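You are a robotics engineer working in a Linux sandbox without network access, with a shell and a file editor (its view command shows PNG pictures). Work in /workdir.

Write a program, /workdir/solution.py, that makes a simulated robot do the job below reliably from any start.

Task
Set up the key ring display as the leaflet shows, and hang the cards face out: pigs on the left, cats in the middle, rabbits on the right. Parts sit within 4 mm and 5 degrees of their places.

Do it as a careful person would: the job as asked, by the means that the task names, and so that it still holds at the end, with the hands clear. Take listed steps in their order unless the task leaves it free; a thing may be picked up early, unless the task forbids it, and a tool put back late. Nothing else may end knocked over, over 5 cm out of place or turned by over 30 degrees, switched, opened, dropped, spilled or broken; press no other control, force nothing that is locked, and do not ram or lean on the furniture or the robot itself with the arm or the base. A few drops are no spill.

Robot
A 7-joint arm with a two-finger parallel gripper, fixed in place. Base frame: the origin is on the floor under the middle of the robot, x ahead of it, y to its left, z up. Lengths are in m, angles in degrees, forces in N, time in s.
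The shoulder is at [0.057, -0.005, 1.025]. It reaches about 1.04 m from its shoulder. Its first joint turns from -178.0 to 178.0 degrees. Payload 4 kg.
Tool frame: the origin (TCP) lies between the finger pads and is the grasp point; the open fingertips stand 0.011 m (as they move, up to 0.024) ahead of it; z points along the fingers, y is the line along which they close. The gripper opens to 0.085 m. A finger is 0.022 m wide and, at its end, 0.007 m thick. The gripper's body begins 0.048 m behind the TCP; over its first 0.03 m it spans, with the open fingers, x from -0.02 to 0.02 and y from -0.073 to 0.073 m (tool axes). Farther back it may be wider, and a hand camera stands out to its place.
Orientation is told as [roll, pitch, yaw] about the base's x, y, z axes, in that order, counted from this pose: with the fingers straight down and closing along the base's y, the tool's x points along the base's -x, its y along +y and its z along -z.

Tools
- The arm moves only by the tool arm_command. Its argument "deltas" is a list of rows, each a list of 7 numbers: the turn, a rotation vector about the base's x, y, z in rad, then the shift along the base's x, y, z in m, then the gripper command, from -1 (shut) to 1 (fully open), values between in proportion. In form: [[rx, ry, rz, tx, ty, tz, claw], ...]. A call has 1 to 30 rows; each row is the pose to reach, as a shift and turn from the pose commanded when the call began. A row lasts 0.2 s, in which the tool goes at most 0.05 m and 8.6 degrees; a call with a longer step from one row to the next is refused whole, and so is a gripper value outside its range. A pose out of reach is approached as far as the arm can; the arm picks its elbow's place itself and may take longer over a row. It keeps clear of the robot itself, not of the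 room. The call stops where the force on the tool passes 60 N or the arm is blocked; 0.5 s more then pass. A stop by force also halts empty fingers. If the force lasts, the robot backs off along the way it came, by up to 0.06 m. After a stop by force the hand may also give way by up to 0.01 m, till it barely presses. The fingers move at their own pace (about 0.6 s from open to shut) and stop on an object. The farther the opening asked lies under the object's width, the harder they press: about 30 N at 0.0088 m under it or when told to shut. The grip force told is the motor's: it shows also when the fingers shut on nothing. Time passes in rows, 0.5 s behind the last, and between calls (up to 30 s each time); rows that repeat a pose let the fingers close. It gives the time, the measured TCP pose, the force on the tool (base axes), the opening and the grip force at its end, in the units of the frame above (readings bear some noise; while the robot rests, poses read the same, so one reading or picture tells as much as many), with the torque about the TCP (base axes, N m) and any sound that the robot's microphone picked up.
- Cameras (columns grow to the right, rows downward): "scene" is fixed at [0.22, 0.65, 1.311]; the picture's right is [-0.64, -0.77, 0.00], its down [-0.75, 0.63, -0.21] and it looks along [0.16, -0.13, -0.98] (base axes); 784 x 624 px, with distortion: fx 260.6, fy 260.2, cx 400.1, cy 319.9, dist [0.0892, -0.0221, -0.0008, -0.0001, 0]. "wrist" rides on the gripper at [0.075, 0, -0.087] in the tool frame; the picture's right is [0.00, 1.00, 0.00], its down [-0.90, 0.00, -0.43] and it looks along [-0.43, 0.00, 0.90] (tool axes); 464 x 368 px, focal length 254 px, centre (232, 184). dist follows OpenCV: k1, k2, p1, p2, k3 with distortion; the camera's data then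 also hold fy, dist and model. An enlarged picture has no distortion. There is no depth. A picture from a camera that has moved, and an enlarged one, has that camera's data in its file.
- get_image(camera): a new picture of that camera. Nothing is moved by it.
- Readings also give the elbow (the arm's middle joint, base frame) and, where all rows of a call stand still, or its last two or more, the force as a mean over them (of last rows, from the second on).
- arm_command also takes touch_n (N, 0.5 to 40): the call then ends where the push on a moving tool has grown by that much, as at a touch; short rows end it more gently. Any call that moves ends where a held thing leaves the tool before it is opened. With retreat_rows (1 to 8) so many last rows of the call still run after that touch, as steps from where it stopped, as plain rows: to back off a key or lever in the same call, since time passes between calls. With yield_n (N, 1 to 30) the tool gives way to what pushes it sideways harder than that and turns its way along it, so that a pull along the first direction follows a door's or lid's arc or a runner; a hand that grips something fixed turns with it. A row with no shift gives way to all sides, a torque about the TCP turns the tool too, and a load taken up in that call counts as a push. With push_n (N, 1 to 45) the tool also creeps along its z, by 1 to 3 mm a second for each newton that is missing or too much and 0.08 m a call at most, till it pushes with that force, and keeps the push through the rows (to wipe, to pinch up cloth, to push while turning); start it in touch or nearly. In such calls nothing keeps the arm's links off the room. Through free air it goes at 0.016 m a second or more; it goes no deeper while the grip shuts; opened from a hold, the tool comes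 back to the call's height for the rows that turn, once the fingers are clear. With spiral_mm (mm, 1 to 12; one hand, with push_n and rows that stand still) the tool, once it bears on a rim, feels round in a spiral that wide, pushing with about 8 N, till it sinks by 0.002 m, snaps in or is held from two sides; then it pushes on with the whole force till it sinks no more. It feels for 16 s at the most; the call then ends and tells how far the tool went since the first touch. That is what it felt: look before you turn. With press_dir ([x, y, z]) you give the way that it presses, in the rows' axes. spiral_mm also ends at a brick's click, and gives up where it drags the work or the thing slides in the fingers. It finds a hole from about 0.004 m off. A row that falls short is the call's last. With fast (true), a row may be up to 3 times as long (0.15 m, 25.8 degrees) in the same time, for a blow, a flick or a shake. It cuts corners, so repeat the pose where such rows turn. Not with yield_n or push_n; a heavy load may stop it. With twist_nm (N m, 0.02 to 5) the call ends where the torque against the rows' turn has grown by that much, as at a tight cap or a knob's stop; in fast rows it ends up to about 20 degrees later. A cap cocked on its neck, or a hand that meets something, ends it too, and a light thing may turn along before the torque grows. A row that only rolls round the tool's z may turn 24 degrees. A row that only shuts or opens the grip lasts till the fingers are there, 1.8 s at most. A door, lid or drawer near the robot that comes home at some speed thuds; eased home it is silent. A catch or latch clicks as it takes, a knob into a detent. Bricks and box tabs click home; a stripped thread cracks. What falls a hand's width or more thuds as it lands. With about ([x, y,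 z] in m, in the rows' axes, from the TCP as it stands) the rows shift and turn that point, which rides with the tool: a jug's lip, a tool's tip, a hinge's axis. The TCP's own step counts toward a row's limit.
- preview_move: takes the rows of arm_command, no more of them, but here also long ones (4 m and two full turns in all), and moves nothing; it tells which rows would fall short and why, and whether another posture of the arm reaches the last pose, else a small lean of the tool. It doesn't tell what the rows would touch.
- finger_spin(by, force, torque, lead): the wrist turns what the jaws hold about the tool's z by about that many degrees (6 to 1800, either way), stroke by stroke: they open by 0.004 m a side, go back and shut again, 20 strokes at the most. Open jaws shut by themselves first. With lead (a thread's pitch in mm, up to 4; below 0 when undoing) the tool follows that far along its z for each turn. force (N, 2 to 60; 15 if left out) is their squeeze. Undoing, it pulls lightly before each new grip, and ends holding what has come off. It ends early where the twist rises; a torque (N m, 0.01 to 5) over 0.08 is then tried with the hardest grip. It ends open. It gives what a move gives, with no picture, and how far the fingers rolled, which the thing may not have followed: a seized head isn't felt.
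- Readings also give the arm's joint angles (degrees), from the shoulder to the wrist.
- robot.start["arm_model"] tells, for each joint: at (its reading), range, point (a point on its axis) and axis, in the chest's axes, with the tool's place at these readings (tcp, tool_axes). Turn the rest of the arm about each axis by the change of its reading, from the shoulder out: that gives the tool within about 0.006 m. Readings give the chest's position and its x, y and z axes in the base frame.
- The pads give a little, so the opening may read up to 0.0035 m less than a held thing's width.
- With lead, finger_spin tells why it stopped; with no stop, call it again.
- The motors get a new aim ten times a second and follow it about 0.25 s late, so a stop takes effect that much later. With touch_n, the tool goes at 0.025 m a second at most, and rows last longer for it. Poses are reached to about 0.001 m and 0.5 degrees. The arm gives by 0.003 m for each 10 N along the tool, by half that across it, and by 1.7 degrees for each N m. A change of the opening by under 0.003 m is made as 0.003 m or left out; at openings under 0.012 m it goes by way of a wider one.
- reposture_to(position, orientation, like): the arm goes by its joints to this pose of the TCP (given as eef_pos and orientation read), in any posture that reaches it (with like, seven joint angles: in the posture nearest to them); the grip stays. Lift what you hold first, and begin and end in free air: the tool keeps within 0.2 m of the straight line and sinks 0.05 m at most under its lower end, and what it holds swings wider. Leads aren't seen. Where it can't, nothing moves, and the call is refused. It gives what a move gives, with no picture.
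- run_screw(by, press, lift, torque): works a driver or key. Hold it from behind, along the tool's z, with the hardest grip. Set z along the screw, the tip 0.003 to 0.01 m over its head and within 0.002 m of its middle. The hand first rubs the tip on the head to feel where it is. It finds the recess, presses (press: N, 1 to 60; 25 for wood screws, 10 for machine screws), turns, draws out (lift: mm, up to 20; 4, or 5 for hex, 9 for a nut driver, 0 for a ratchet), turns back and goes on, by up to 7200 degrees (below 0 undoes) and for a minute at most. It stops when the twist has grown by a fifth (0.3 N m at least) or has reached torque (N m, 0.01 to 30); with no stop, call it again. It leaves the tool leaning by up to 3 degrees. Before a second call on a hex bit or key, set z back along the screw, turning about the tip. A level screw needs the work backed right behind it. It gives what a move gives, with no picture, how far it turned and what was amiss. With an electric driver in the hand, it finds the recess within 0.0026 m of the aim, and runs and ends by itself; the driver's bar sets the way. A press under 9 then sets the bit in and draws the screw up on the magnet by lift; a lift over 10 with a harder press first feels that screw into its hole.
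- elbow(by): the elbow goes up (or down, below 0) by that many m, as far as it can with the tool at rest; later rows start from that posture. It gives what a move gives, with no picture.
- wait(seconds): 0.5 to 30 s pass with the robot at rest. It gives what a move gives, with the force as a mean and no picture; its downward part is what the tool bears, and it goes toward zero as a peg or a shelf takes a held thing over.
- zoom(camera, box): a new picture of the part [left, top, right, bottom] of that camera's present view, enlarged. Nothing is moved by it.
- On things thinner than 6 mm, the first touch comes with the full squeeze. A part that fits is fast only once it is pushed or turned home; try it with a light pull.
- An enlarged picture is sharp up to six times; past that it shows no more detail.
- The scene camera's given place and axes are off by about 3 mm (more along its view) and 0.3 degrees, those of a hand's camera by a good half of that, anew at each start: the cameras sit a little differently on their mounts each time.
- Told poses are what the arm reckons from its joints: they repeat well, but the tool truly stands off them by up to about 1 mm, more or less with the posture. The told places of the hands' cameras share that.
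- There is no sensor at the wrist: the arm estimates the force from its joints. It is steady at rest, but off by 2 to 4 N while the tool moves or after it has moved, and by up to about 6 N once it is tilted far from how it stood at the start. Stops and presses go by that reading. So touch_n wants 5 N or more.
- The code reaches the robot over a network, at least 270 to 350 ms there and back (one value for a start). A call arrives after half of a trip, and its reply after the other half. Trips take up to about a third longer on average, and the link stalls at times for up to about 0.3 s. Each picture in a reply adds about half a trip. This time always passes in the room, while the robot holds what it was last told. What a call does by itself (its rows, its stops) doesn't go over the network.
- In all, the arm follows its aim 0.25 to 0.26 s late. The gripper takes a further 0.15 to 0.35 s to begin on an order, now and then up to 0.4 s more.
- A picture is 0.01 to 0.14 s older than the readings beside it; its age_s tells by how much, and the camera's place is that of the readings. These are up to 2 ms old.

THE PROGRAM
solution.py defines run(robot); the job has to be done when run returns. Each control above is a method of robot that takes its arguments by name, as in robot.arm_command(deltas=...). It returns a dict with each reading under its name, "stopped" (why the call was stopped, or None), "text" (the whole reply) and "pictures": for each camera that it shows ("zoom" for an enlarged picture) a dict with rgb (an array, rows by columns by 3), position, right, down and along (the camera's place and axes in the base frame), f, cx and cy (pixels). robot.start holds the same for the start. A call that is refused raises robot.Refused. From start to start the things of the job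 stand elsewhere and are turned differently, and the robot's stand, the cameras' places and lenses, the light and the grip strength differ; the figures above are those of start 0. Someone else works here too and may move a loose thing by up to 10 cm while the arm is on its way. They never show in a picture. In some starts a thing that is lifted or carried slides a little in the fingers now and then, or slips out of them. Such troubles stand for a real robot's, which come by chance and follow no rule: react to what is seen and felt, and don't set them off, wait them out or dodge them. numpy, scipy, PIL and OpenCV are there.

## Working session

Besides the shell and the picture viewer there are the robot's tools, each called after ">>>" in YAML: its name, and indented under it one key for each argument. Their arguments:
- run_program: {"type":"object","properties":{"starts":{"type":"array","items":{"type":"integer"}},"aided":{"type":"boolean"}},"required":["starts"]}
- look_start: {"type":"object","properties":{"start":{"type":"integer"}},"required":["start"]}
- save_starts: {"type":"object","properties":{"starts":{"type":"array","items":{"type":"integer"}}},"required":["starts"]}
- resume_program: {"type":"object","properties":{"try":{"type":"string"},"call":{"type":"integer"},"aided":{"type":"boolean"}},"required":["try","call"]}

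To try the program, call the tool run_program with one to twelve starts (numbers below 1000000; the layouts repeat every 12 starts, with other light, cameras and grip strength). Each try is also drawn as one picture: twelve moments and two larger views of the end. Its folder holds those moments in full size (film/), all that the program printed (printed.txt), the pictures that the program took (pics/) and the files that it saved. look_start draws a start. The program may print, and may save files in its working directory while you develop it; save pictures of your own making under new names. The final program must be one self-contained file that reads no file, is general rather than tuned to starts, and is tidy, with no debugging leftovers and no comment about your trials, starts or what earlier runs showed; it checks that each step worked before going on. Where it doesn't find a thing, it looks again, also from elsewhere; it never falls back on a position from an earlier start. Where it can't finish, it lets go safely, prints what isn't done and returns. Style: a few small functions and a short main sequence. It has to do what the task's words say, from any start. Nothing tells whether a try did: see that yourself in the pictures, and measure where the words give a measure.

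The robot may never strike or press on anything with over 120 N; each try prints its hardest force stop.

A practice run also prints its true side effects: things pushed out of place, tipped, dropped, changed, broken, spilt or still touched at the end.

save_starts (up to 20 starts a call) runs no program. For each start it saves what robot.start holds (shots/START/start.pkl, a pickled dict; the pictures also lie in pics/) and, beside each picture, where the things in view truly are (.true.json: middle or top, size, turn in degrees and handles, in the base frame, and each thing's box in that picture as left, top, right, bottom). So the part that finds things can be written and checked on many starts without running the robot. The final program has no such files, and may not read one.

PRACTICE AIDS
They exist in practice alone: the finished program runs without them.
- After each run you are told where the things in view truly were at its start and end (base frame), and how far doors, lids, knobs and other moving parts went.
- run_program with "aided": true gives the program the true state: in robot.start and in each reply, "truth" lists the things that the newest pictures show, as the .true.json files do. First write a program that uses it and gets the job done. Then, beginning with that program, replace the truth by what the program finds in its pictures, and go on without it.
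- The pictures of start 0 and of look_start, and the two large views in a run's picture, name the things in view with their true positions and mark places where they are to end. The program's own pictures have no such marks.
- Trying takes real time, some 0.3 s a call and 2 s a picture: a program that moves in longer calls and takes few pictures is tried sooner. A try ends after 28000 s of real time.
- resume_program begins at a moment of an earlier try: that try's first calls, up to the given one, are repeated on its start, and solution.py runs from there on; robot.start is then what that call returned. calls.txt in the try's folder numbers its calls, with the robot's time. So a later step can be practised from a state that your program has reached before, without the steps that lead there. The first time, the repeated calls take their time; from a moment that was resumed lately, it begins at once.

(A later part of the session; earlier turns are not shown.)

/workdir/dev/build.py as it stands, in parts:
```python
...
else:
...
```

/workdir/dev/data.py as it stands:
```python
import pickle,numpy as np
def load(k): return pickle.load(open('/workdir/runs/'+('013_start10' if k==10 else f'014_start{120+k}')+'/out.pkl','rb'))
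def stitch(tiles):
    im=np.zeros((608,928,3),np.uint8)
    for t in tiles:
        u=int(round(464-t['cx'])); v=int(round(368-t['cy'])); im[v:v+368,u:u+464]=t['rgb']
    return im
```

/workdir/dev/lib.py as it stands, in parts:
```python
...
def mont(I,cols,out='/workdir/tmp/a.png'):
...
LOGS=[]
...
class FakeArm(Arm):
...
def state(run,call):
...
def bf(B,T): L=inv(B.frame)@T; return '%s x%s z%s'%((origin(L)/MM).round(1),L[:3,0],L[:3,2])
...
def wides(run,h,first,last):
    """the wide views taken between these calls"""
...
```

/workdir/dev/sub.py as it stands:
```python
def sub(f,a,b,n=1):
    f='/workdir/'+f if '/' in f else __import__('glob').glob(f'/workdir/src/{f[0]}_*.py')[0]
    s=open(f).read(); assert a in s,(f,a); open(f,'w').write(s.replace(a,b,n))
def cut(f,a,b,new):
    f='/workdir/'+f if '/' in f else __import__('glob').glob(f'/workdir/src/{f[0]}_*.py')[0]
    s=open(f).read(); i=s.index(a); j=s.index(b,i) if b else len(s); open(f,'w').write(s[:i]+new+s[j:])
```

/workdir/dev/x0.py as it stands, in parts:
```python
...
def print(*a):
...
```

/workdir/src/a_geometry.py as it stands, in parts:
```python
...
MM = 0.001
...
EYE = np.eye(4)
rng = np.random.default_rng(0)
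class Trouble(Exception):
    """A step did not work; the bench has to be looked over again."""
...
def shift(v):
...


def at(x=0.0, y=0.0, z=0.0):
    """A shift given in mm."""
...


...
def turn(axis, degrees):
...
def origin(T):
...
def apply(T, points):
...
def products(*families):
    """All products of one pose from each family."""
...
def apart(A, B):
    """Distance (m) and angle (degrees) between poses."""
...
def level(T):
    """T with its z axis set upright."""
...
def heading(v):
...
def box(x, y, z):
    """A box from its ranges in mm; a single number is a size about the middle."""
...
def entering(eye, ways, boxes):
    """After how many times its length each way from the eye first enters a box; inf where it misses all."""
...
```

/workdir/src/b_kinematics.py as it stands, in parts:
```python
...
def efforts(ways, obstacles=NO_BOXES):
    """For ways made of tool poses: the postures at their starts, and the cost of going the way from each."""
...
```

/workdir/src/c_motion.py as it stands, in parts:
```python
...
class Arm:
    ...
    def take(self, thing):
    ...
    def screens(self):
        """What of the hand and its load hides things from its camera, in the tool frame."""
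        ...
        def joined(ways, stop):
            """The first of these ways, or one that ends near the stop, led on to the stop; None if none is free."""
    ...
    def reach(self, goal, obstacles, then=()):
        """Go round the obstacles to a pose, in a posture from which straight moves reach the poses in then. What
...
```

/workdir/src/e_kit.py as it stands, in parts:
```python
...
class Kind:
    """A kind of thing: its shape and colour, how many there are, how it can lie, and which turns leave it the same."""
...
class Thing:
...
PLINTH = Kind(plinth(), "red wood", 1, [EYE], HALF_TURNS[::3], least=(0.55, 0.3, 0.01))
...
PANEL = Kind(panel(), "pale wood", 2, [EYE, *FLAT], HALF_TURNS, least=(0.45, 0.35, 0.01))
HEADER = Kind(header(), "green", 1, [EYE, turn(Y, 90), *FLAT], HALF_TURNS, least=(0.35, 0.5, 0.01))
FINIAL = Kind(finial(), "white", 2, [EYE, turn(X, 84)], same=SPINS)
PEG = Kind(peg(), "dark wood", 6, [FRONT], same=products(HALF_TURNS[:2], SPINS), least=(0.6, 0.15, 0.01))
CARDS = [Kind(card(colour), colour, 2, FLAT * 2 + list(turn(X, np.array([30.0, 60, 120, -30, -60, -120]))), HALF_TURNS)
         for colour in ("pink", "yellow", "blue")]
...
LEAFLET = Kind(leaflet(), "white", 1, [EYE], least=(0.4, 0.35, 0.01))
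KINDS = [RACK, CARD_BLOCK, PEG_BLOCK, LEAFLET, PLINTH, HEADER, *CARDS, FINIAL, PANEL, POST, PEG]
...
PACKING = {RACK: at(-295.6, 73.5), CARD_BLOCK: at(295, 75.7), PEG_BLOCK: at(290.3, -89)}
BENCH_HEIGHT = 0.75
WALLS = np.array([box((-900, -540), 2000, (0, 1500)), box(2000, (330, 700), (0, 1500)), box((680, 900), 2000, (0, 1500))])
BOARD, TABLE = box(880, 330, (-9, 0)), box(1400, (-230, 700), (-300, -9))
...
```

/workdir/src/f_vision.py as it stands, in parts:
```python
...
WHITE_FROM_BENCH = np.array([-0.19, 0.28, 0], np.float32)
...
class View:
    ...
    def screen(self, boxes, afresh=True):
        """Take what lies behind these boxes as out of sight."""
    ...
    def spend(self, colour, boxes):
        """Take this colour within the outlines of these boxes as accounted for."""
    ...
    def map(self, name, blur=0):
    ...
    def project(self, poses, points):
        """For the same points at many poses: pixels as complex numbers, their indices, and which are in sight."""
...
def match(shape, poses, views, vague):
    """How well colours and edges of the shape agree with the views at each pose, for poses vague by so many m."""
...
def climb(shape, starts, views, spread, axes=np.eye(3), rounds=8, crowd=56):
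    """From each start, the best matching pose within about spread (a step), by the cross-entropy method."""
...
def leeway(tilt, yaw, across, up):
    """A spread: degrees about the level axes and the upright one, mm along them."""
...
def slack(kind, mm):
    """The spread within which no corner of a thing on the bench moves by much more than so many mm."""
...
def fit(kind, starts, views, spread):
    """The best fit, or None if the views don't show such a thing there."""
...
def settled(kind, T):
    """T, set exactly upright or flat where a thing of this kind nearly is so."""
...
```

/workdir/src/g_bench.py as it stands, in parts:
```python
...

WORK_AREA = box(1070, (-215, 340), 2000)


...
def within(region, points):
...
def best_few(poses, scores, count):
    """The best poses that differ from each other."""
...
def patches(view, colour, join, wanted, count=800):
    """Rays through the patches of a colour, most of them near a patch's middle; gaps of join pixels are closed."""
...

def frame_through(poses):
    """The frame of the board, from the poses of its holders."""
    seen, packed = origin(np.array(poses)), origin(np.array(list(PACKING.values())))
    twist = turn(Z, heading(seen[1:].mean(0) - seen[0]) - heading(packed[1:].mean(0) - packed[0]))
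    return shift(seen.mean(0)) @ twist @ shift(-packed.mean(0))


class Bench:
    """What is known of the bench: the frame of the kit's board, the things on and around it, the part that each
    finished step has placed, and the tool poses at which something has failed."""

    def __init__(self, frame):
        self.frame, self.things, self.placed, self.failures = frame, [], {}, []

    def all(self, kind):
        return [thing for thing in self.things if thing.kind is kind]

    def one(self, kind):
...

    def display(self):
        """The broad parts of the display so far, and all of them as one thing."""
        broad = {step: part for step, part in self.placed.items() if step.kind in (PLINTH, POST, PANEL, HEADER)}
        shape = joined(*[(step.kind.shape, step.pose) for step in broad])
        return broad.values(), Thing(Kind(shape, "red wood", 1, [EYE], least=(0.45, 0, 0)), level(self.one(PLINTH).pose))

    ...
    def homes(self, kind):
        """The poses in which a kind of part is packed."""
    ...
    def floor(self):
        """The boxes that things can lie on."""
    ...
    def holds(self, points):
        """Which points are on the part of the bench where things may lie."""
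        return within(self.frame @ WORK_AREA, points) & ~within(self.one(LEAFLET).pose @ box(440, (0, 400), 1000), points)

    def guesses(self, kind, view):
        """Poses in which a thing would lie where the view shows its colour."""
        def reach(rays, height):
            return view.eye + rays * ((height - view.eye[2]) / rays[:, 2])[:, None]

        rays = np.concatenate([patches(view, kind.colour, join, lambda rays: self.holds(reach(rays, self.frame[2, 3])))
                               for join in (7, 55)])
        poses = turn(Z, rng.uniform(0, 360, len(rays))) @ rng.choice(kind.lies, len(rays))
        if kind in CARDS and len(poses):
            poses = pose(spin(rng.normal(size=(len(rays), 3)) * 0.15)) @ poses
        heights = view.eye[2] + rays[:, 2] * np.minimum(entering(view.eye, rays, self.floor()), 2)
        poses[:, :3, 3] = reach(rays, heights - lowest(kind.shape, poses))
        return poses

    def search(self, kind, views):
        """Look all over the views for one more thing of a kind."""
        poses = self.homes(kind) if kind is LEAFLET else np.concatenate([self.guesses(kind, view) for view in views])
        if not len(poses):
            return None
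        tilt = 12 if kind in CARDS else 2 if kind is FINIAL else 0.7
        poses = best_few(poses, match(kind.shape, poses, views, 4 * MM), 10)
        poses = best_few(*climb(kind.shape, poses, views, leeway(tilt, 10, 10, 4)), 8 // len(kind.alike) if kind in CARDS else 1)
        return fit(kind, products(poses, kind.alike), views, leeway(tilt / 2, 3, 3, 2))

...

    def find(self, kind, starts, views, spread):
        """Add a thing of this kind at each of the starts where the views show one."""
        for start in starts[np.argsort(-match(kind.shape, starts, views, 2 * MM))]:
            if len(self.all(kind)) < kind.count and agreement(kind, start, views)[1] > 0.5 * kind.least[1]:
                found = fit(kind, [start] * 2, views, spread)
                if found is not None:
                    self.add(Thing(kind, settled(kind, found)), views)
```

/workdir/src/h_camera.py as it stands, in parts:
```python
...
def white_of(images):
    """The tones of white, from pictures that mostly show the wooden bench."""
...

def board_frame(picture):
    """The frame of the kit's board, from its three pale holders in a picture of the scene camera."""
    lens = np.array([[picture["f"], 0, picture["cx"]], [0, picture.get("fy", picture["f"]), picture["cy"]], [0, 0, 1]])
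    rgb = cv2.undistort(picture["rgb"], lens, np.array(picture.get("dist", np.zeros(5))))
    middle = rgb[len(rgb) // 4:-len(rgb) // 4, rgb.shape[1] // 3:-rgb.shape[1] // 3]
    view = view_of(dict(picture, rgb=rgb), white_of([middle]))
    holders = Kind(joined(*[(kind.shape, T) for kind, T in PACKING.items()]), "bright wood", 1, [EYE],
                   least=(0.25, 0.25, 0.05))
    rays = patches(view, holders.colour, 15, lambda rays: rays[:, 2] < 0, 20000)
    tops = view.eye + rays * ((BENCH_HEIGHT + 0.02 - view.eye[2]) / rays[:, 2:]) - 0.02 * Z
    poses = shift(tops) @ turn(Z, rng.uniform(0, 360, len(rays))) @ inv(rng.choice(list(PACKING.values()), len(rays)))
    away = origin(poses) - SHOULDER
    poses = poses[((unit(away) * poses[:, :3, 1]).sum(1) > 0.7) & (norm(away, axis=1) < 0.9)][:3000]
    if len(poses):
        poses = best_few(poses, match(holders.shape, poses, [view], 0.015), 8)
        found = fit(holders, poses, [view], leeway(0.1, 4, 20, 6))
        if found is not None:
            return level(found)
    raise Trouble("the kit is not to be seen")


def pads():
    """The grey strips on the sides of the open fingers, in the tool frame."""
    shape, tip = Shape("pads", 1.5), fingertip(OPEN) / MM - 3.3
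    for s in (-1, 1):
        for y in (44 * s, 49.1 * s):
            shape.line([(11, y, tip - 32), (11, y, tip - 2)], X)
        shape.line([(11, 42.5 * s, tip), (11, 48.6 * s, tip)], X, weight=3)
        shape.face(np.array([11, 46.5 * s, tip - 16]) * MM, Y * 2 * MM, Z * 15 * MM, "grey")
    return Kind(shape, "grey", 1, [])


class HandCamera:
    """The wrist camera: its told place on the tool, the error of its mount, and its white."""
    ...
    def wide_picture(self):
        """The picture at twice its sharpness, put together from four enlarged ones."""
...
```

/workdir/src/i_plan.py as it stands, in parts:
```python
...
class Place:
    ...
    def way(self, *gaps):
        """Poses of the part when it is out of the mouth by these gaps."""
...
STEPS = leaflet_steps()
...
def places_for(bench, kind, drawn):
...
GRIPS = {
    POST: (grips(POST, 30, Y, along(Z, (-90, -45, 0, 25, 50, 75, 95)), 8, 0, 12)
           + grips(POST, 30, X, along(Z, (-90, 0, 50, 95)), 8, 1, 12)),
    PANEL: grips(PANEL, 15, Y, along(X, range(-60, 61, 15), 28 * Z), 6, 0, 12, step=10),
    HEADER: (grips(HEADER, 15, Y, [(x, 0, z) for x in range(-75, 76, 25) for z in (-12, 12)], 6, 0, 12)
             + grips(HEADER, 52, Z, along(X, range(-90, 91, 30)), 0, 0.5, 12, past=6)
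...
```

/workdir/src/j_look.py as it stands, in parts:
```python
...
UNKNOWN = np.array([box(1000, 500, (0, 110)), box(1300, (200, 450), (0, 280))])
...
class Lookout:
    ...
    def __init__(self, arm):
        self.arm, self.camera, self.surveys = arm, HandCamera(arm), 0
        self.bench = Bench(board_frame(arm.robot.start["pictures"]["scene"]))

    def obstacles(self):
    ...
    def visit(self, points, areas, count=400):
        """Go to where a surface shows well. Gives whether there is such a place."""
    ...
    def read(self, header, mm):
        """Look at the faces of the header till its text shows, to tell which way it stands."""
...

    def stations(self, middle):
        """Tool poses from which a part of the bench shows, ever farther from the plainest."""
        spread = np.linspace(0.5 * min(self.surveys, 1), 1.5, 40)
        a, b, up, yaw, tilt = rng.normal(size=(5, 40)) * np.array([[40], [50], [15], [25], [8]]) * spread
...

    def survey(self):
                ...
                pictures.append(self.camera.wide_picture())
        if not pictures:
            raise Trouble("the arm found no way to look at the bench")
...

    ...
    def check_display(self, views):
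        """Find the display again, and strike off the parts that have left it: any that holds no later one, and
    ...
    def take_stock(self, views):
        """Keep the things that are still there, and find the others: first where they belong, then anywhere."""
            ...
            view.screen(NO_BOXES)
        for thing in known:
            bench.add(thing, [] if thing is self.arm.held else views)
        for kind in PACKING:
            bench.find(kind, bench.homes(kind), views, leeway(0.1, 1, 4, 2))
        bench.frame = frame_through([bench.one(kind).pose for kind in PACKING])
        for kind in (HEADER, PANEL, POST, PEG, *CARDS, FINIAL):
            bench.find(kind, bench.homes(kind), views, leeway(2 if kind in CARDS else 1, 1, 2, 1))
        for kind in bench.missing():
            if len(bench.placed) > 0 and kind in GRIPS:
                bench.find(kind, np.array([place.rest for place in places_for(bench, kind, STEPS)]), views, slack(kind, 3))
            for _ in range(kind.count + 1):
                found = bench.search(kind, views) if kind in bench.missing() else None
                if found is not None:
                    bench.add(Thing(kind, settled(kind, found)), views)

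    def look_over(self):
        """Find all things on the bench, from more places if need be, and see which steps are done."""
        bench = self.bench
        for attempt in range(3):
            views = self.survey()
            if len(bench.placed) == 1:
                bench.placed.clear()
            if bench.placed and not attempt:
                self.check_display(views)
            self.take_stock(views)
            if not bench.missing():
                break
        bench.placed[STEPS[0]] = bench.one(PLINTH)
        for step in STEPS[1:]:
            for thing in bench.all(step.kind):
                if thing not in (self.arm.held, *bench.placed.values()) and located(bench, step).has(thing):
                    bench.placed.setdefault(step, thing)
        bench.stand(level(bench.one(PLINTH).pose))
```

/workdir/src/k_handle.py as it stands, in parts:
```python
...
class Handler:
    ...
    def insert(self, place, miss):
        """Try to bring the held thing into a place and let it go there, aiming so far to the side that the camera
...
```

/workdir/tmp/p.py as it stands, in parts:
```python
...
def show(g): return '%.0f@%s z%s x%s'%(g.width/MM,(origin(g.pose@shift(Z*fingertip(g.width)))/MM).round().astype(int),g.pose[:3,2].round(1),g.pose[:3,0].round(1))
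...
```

```bash
cd /workdir && export OMP_NUM_THREADS=1 OPENBLAS_NUM_THREADS=1 && cat > tmp/bfm.py <<'EOF'
exec(open('/workdir/dev/lib.py').read())
import os
I=[]
_vo=view_of
def view_of(*a,**k):
    global LV; LV=_vo(*a,**k); LV.raw=a[0]['rgb']; return LV
for k in sorted(map(int,os.listdir('shots'))):
    st=pickle.load(open(f'shots/{k}/start.pkl','rb')); T=json.load(open(f'shots/{k}/pics/000_scene.true.json'))
    T=T if isinstance(T,list) else T.get('things',T)
    pegs=[t['centre'] for t in T if 'wooden peg' in t['name']]
    out=[]
    for r in range(int(sys.argv[1])):
        LOGS.clear(); t=time.time()
        try: F=board_frame(st['pictures']['scene']); out.append('%s%s'%((apply(inv(F),np.mean(pegs,0)[None])[0]/MM).round(0),LOGS[-1][1][:2]))
        except Trouble: out.append('FAIL%s'%(LOGS[-1][1] if LOGS else ''))
    print(k,*out,'%.1fs'%(time.time()-t))
    if k==15 or 'FAIL' in ''.join(out): I+=[np.ascontiguousarray(LV.raw[...,::-1])[130:530,200:650],cv2.cvtColor(np.uint8(np.clip(LV.map('bright wood')*127+127,0,255)),cv2.COLOR_GRAY2BGR)[130:530,200:650]]
mont(I[:6],2)
EOF
python tmp/bfm.py 2
```

```text
0 [262. -92.  30.][0.76 0.62] [262. -92.  30.][0.76 0.62] 0.8s
1 [258. -90.  29.][0.78 0.7 ] [258. -90.  29.][0.78 0.7 ] 0.8s
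2 [264. -89.  32.][0.66 0.56] [264. -89.  32.][0.66 0.56] 0.9s
3 [262. -94.  37.][0.75 0.62] [262. -94.  37.][0.75 0.62] 0.8s
4 [262. -87.  37.][0.77 0.78] [262. -87.  37.][0.77 0.78] 1.5s
5 [261. -87.  37.][0.71 0.65] [261. -87.  37.][0.71 0.65] 0.7s
6 [257. -88.  35.][0.74 0.81] [257. -88.  35.][0.74 0.81] 0.7s
7 [260. -90.  32.][0.77 0.69] [260. -90.  32.][0.77 0.69] 0.7s
8 [259. -93.  27.][0.66 0.65] [259. -93.  27.][0.66 0.65] 0.7s
9 [269. -91.  31.][0.69 0.62] [269. -91.  31.][0.69 0.62] 0.7s
10 [261. -93.  33.][0.76 0.72] [261. -93.  33.][0.76 0.72] 0.6s
11 [263. -90.  33.][0.75 0.69] [263. -90.  33.][0.75 0.69] 0.6s
15 FAIL FAIL 0.1s
200 FAIL FAIL 0.1s
201 [269. -86.  29.][0.74 0.57] [269. -86.  29.][0.74 0.57] 0.7s
202 [263. -87.  33.][0.77 0.72] [263. -87.  33.][0.77 0.72] 0.8s
203 [265. -86.  31.][0.77 0.62] [265. -86.  31.][0.77 0.62] 0.8s
204 [266. -88.  29.][0.71 0.77] [266. -88.  29.][0.71 0.77] 0.7s
205 [269. -90.  31.][0.63 0.69] [269. -90.  31.][0.63 0.69] 0.8s
206 [266. -85.  27.][0.7 0.8] [266. -85.  27.][0.7 0.8] 0.7s
207 [264. -90.  34.][0.7  0.57] [264. -90.  34.][0.7  0.57] 0.8s
208 FAIL[0.4  0.2  0.47] FAIL[0.39 0.22 0.47] 0.4s
209 [258. -94.  33.][0.73 0.65] [258. -94.  33.][0.73 0.65] 0.6s
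210 [261. -89.  34.][0.78 0.87] [261. -89.  34.][0.78 0.87] 1.0s
211 [265. -90.  40.][0.66 0.58] [265. -90.  40.][0.67 0.58] 0.7s
212 [263. -88.  31.][0.66 0.65] [263. -88.  31.][0.67 0.65] 0.7s
213 [264. -88.  33.][0.74 0.58] [264. -88.  33.][0.74 0.58] 0.7s
214 [264. -92.  36.][0.74 0.74] [264. -92.  36.][0.74 0.74] 0.7s
215 [264. -88.  33.][0.68 0.67] [264. -88.  33.][0.68 0.67] 0.7s
216 [267. -97.  31.][0.75 0.86] [267. -97.  31.][0.75 0.86] 1.6s
217 [264. -85.  32.][0.67 0.72] [264. -85.  32.][0.67 0.72] 0.7s
218 [269. -86.  36.][0.73 0.71] [269. -86.  37.][0.73 0.71] 0.7s
```

View /workdir/tmp/a.png

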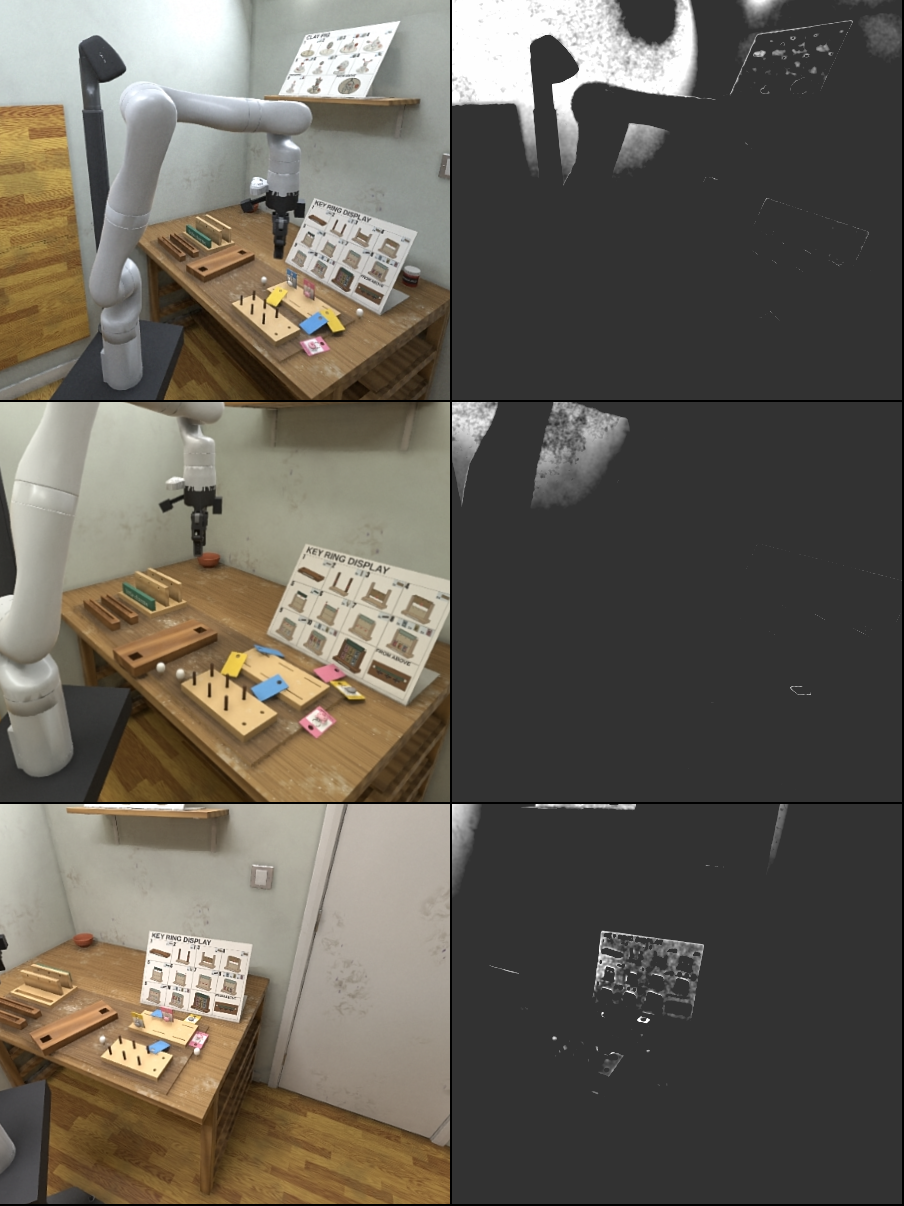

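```bash
cd /workdir && export OMP_NUM_THREADS=1 OPENBLAS_NUM_THREADS=1 && cat > tmp/fr.py <<'EOF'
exec(open('/workdir/dev/lib.py').read())
import os
for k in sorted(map(int,os.listdir('shots'))):
    st=pickle.load(open(f'shots/{k}/start.pkl','rb'))
    try: F=board_frame(st['pictures']['scene']); print(k,(origin(F)/MM).round(),heading(F[:3,1]).round(),end=' | ')
    except Trouble: pass
EOF
python tmp/fr.py
```

```text
0 [321. 525. 750.] 47.0 | 1 [369. 472. 751.] 43.0 | 2 [288. 477. 748.] 45.0 | 3 [280. 559. 743.] 43.0 | 4 [299. 453. 743.] 45.0 | 5 [201. 502. 743.] 46.0 | 6 [286. 493. 745.] 42.0 | 7 [250. 530. 748.] 45.0 | 8 [267. 440. 753.] 44.0 | 9 [245. 546. 749.] 44.0 | 10 [361. 449. 747.] 44.0 | 11 [260. 441. 747.] 46.0 | 201 [243. 543. 751.] 44.0 | 202 [356. 447. 747.] 43.0 | 203 [254. 439. 749.] 47.0 | 204 [317. 526. 751.] 47.0 | 205 [361. 480. 748.] 43.0 | 206 [285. 477. 753.] 45.0 | 207 [276. 558. 746.] 43.0 | 209 [209. 505. 747.] 46.0 | 210 [282. 496. 746.] 42.0 | 211 [247. 533. 740.] 45.0 | 212 [263. 440. 749.] 43.0 | 213 [248. 541. 747.] 44.0 | 214 [358. 451. 744.] 43.0 | 215 [258. 440. 747.] 47.0 | 216 [321. 533. 749.] 47.0 | 217 [362. 474. 748.] 43.0 | 218 [283. 479. 743.] 45.0 | 
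```

```bash
cd /workdir && export OMP_NUM_THREADS=1 OPENBLAS_NUM_THREADS=1 && cat > tmp/e3.py <<'EOF'
import sys; sys.path.insert(0,'/workdir/dev')
from sub import *
sub('e','BENCH_HEIGHT = 0.75\n','AHEAD = at(290, 490, 750) @ turn(Z, -45)    # about where the bench is, seen from the robot\n')
sub('e','least=(0.6, 0.15, 0.01))','least=(0.5, 0.15, 0.01))')
cut('h','def board_frame','def pads()','''def board_frame(picture):
    """The frame of the kit's board, from its three pale holders in a picture of the bench; None if they don't show."""
    lens = np.array([[picture["f"], 0, picture["cx"]], [0, picture.get("fy", picture["f"]), picture["cy"]], [0, 0, 1]])
    picture = dict(picture, rgb=cv2.undistort(picture["rgb"], lens, np.array(picture.get("dist", np.zeros(5)))))
    _, index, seen = view_of(picture, WHITE_FROM_BENCH).project(AHEAD[None], rng.uniform(-1, 1, (8000, 3)) * [0.5, 0.17, 0])
    if not seen.any():
        return None
    view = view_of(picture, white_of([picture["rgb"].reshape(-1, 3)[index[seen]][None]]))
    holders = Kind(joined(*[(kind.shape, T) for kind, T in PACKING.items()]), "bright wood", 1, [EYE],
                   least=(0.5, 0.3, 0.05))
    rays = patches(view, holders.colour, 15, lambda rays: rays[:, 2] < 0, 20000)
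    tops = view.eye + rays * ((AHEAD[2, 3] + 0.02 - view.eye[2]) / rays[:, 2:]) - 0.02 * Z
    poses = shift(tops) @ turn(Z, rng.uniform(0, 360, len(rays))) @ inv(rng.choice(list(PACKING.values()), len(rays)))
    distance, angle = apart(poses, AHEAD)
    poses = poses[(distance < 0.4) & (angle < 40)][:3000]
    if len(poses):
        poses = best_few(poses, match(holders.shape, poses, [view], 0.015), 8)
        return fit(holders, poses, [view], leeway(0.1, 4, 20, 6))


''')
sub('j','''        self.arm, self.camera, self.surveys = arm, HandCamera(arm), 0
        self.bench = Bench(board_frame(arm.robot.start["pictures"]["scene"]))
''','''        self.arm, self.camera, self.bench, self.surveys = arm, HandCamera(arm), Bench(AHEAD), 0
''')
cut('j','''    def stations(self''','''        if not pictures:''','''    def overlook(self, middle):
        """Go to where the bench shows round so many mm right of its middle, each time a little differently.
        Gives whether there is a way."""
        spread = np.linspace(0.5 * min(self.surveys, 1), 1.5, 40)
        a, b, up, yaw, tilt = rng.normal(size=(5, 40)) * np.array([[40], [50], [15], [25], [8]]) * spread
        eyes = self.bench.frame @ at(middle + a, b - 110, 480 + up) @ turn(Z, 90 + yaw) @ turn(Y, tilt - 30) @ turn(X, 180)
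        tools, obstacles = eyes @ shift(-origin(self.camera.lens)), np.concatenate([self.obstacles(), self.bench.frame @ UNKNOWN])
        return any(self.arm.reach(tool, obstacles) for tool in tools[efforts(tools[:, None])[1].min(1) < 2][:8])

    def find_board(self):
        """Find the kit's board with the scene camera, or else with the hand's."""
        frame = board_frame(self.arm.robot.get_image(camera="scene")["pictures"]["scene"])
        for middle in (0, 150, -150):
            if frame is None and self.overlook(middle):
                frame = board_frame(self.camera.wide_picture())
        if frame is None:
            raise Trouble("the kit is not to be seen")
        self.bench.frame = level(frame)

    def survey(self):
        """Take pictures of the whole bench, and of the display from its front."""
        arm, bench = self.arm, self.bench
        pictures = [self.camera.wide_picture() for middle in (380, 80, -250) if self.overlook(middle)]
''')
cut('j','''        for kind in bench.missing():
            if len(bench.placed) > 0''','''        bench.placed[STEPS[0]] = bench.one''','''        for kind in bench.missing():
            if bench.placed and kind in GRIPS:
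                bench.find(kind, np.array([place.rest for place in places_for(bench, kind, STEPS)]), views, slack(kind, 3))
        bench.seek(views)

    def rummage(self, views):
        """Look for what is missing in the patches of the bench that the views show worst, the largest first."""
        bench, points = self.bench, self.bench.floor_points()
        unseen = 1 / (1 + sum(view.project(EYE[None], points)[2][0] for view in views)) ** 3
        near = norm(points[:, None] - points, axis=2) < 0.12
        for _ in range(4):
            patch = near[(near @ unseen).argmax()]
            if bench.missing() and self.visit(points[patch], unseen[patch, None] * Z):
                view = self.camera.view(self.camera.wide_picture(), self.arm.screens())
                for thing in bench.things:
                    account_for(thing, [view])
                bench.seek([view])
            unseen[patch] *= 0.01

    def look_over(self):
        """Find all things on the bench, from more places if need be, and see which steps are done."""
        bench = self.bench
        if not bench.things:
            self.find_board()
        views = self.survey()
        if len(bench.placed) == 1:
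            bench.placed.clear()
        if bench.placed:
            self.check_display(views)
        self.take_stock(views)
        if bench.missing():
            self.rummage(views)
''')
sub('j','''        for thing in known:
            bench.add(thing, [] if thing is self.arm.held else views)
''','''        for thing in known:
            bench.add(thing, views * (thing is not self.arm.held))
''')
# bench
sub('g','''class Bench:
''','''def account_for(thing, views):
    """Take what a thing hides in these views as out of sight, and its colour as explained."""
    for view in views:
        view.screen(thing.screens, afresh=False)
        for colour in {thing.kind.colour, "white"} if thing.kind in CARDS else {thing.kind.colour}:
            view.spend(colour, thing.boxes)


def standing_out(poses, views):
    """For pegs at these poses: how much darker they are than what lies past their ends and sides, at the least.
    The shadow at the foot of a block looks like a peg in all but this."""
    total, count = np.zeros((2, len(poses), len(PEG_RIMS)))
    for view in views:
        _, index, seen = view.project(poses @ turn(Z, heading(origin(inv(poses) @ view.camera))), PEG_RIMS.reshape(-1, 3))
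        light, seen = view.features[2].take(index).reshape(-1, 4, 3, 2), seen.reshape(-1, 4, 3, 2).all(3)
        total += (np.minimum(light[..., 1] - light[..., 0], 0.5) * seen).sum(2)
        count += seen.sum(2)
    return (total / (count + 0.5)).min(1)


class Bench:
''')
sub('g','''WORK_AREA = box(1070, (-215, 340), 2000)
''','''WORK_AREA = box(1120, (-215, 380), 2000)
PEG_RIMS = MM * np.array([[((0, y, 19 * s), (0, y, 32 * s)) for y in (-2, 0, 2)] for s in (-1, 1)]
                         + [[((0, 2 * s, z), (0, 7 * s, z)) for z in (-17, 0, 17)] for s in (-1, 1)])
''')
sub('g','''    def guesses(self''','''    def floor_points(self):
        """A grid of points just over all on which things may lie."""
        eye = origin(self.frame) + 20 * Z
        ways = origin(self.frame @ products(at(x=np.arange(-550, 551, 22)), at(y=np.arange(-180, 331, 22)))) - eye
        points = eye + ways * entering(eye, ways, self.floor())[:, None] + 5 * MM * Z
        return points[self.holds(points)]

    def guesses(self''')
cut('g','''        tilt = 12 if kind in CARDS''','''    def find(self''','''
        def bonus(poses):
            return 3 * len(views) * standing_out(poses, views) if kind is PEG else 0

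        tilt = 12 if kind in CARDS else 2 if kind is FINIAL else 0.7
        poses = best_few(poses, match(kind.shape, poses, views, 4 * MM) + bonus(poses), 10)
        poses, scores = climb(kind.shape, poses, views, leeway(tilt, 10, 10, 4))
        poses = best_few(poses, scores + bonus(poses), 8 // len(kind.alike) if kind in CARDS else 1)
        found = fit(kind, products(poses, kind.alike), views, leeway(tilt / 2, 3, 3, 2))
        return None if found is None or kind is PEG and standing_out(found[None], views)[0] < 0.15 else found

    def missing(self):
        return [kind for kind in KINDS if len(self.all(kind)) < kind.count]

    def add(self, thing, views):
        self.things.append(thing)
        account_for(thing, views)

    def seek(self, views):
        """Add the missing things that the views show."""
        for kind in self.missing():
            for _ in range(kind.count + 1):
                if kind in self.missing() and (found := self.search(kind, views)) is not None:
                    self.add(Thing(kind, settled(kind, found)), views)

''')
EOF
python tmp/e3.py && python tmp/bfm.py 2 | cut -c1-70 | awk '{printf "%s | ", $0} END {print ""}' | sed 's/\] \[[^|]*|/]|/g'
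```

```text
0 [262. -92.  30.][0.76 0.66]| 1 [258. -90.  27.][0.78 0.59]| 2 [264. -89.  33.][0.66 0.54]| 3 [262. -94.  37.][0.75 0.59]| 4 [262. -88.  36.][0.77 0.78]| 5 [261. -87.  37.][0.71 0.59]| 6 [257. -89.  34.][0.74 0.72]| 7 [260. -90.  32.][0.77 0.63]| 8 [259. -94.  27.][0.66 0.6 ]| 9 [269. -91.  32.][0.69 0.53]| 10 [261. -93.  32.][0.76 0.68]| 11 [263. -90.  33.][0.75 0.57]| 15 [273. -92.  29.][0.67 0.53]| 200 [260. -87.  33.][0.7 0.6]| 201 [269. -86.  29.][0.74 0.54]| 202 [263. -87.  33.][0.77 0.68]| 203 [265. -86.  32.][0.77 0.54]| 204 [266. -89.  29.][0.71 0.58]| 205 [269. -90.  32.][0.62 0.63]| 206 [266. -85.  28.][0.7  0.62]| 207 [264. -90.  34.][0.7  0.48]| 208 [263. -91.  33.][0.77 0.65]| 209 [258. -94.  33.][0.73 0.56]| 210 [261. -89.  34.][0.78 0.77]| 211 [265. -90.  41.][0.66 0.55]| 212 [263. -88.  32.][0.66 0.61]| 213 [264. -88.  34.][0.74 0.56]| 214 [264. -92.  35.][0.74 0.68]| 215 [264. -89.  32.][0.67 0.63]| 216 [267. -97.  31.][0.75 0.72]| 217 [264. -85.  32.][0.67 0.59]| 218 [269. -86.  36.][0.73 0.62]| 
```

```bash
cd /workdir && export OMP_NUM_THREADS=1 OPENBLAS_NUM_THREADS=1 && cat > tmp/e4.py <<'EOF'
import sys; sys.path.insert(0,'/workdir/dev')
from sub import *
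sub('g','''    def seek(self, views):
        """Add the missing things that the views show."""
        for kind in self.missing():''','''    def seek(self, views, kinds=KINDS):
        """Add the missing things that the views show."""
        for kind in kinds:''')
sub('g','''        return within(self.frame @ WORK_AREA, points) & ~within(self.one(LEAFLET).pose @ box(440, (0, 400), 1000), points)''',
'''        behind = [within(thing.pose @ box(440, (0, 400), 1000), points) for thing in self.all(LEAFLET)]
        return within(self.frame @ WORK_AREA, points) & ~np.any(behind, 0)''')
cut('g','def frame_through','def account_for','')
sub('g','''    def display(self):''','''    def reframe(self):
        """Set the frame of the board by its holders, if they stand as packed."""
        seen, packed = origin(np.array([self.one(kind).pose for kind in PACKING])), origin(np.array(list(PACKING.values())))
        twist = turn(Z, heading(seen[1:].mean(0) - seen[0]) - heading(packed[1:].mean(0) - packed[0]))
        frame = shift(seen.mean(0)) @ twist @ shift(-packed.mean(0))
        if norm(apply(frame, packed) - seen, axis=1).max() < 6 * MM:
            self.frame = frame

    def display(self):''')
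cut('j','''        for kind in PACKING:
            bench.find''','''        for kind in (HEADER, PANEL''','''        for spread, kind in itertools.product((leeway(0.1, 1, 4, 2), leeway(0.1, 3, 10, 6)), PACKING):
            bench.find(kind, bench.homes(kind), views, spread)
        bench.seek(views, PACKING)
        bench.reframe()
''')
sub('j','''        if bench.missing():
            self.rummage(views)
        bench.placed[STEPS[0]] = bench.one(PLINTH)
''','''        bench.placed[STEPS[0]] = bench.one(PLINTH)
        if bench.missing() and bench.one(LEAFLET):
            self.rummage(views)
''')
EOF
python tmp/e4.py && cat > tmp/t2.py <<'EOF'
exec(open('/workdir/dev/lib.py').read())
h=state('054_start22',734); b=h.bench; b.things=[t for t in b.things if not (t.kind is PEG and t not in b.placed.values())]
V=wides('054_start22',h,736,760); print(len(V),[k.shape.name for k in b.missing()])
t=time.time(); h.eyes.take_stock(V); print(time.time()-t,[k.shape.name for k in b.missing()],[bf(b,t.pose) for t in b.all(PEG) if t not in b.placed.values()])
P=b.floor_points(); n=sum(v.project(EYE[None],P)[2][0] for v in V); print(len(P),np.bincount(n))
FakeArm.reach=lambda s,tool,o: print('visit',bf(b,tool))
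b.things.remove(b.all(PEG)[-1]); t=time.time(); h.eyes.rummage(V); print(time.time()-t)
EOF
python tmp/t2.py | cut -c1-200 | awk 'NR<5 || NR%5==0'; python dev/build.py troubles=8 limit=3300
```

```text
3 ['peg']
7.90946626663208 [] ['[300.5 -90.8  21.8] x[-0.13  0.99  0.01] z[ 0.99  0.13 -0.01]']
1147 [114 394 546  93]
visit [ 38.8 106.6 239.7] x[-0.37  0.91  0.19] z[-0.3   0.08 -0.95]
visit [ -6.4 118.5 248.8] x[0.15 0.99 0.07] z[ 0.08  0.06 -0.99]
visit [-357.9 -129.7  180.2] x[-0.93 -0.15  0.34] z[-0.35  0.06 -0.93]
visit [-127.  -138.3  188.5] x[-0.83 -0.46  0.32] z[-0.39  0.07 -0.92]
visit [-287.    97.8  217.7] x[-0.62  0.7   0.37] z[-0.28  0.25 -0.93]
```

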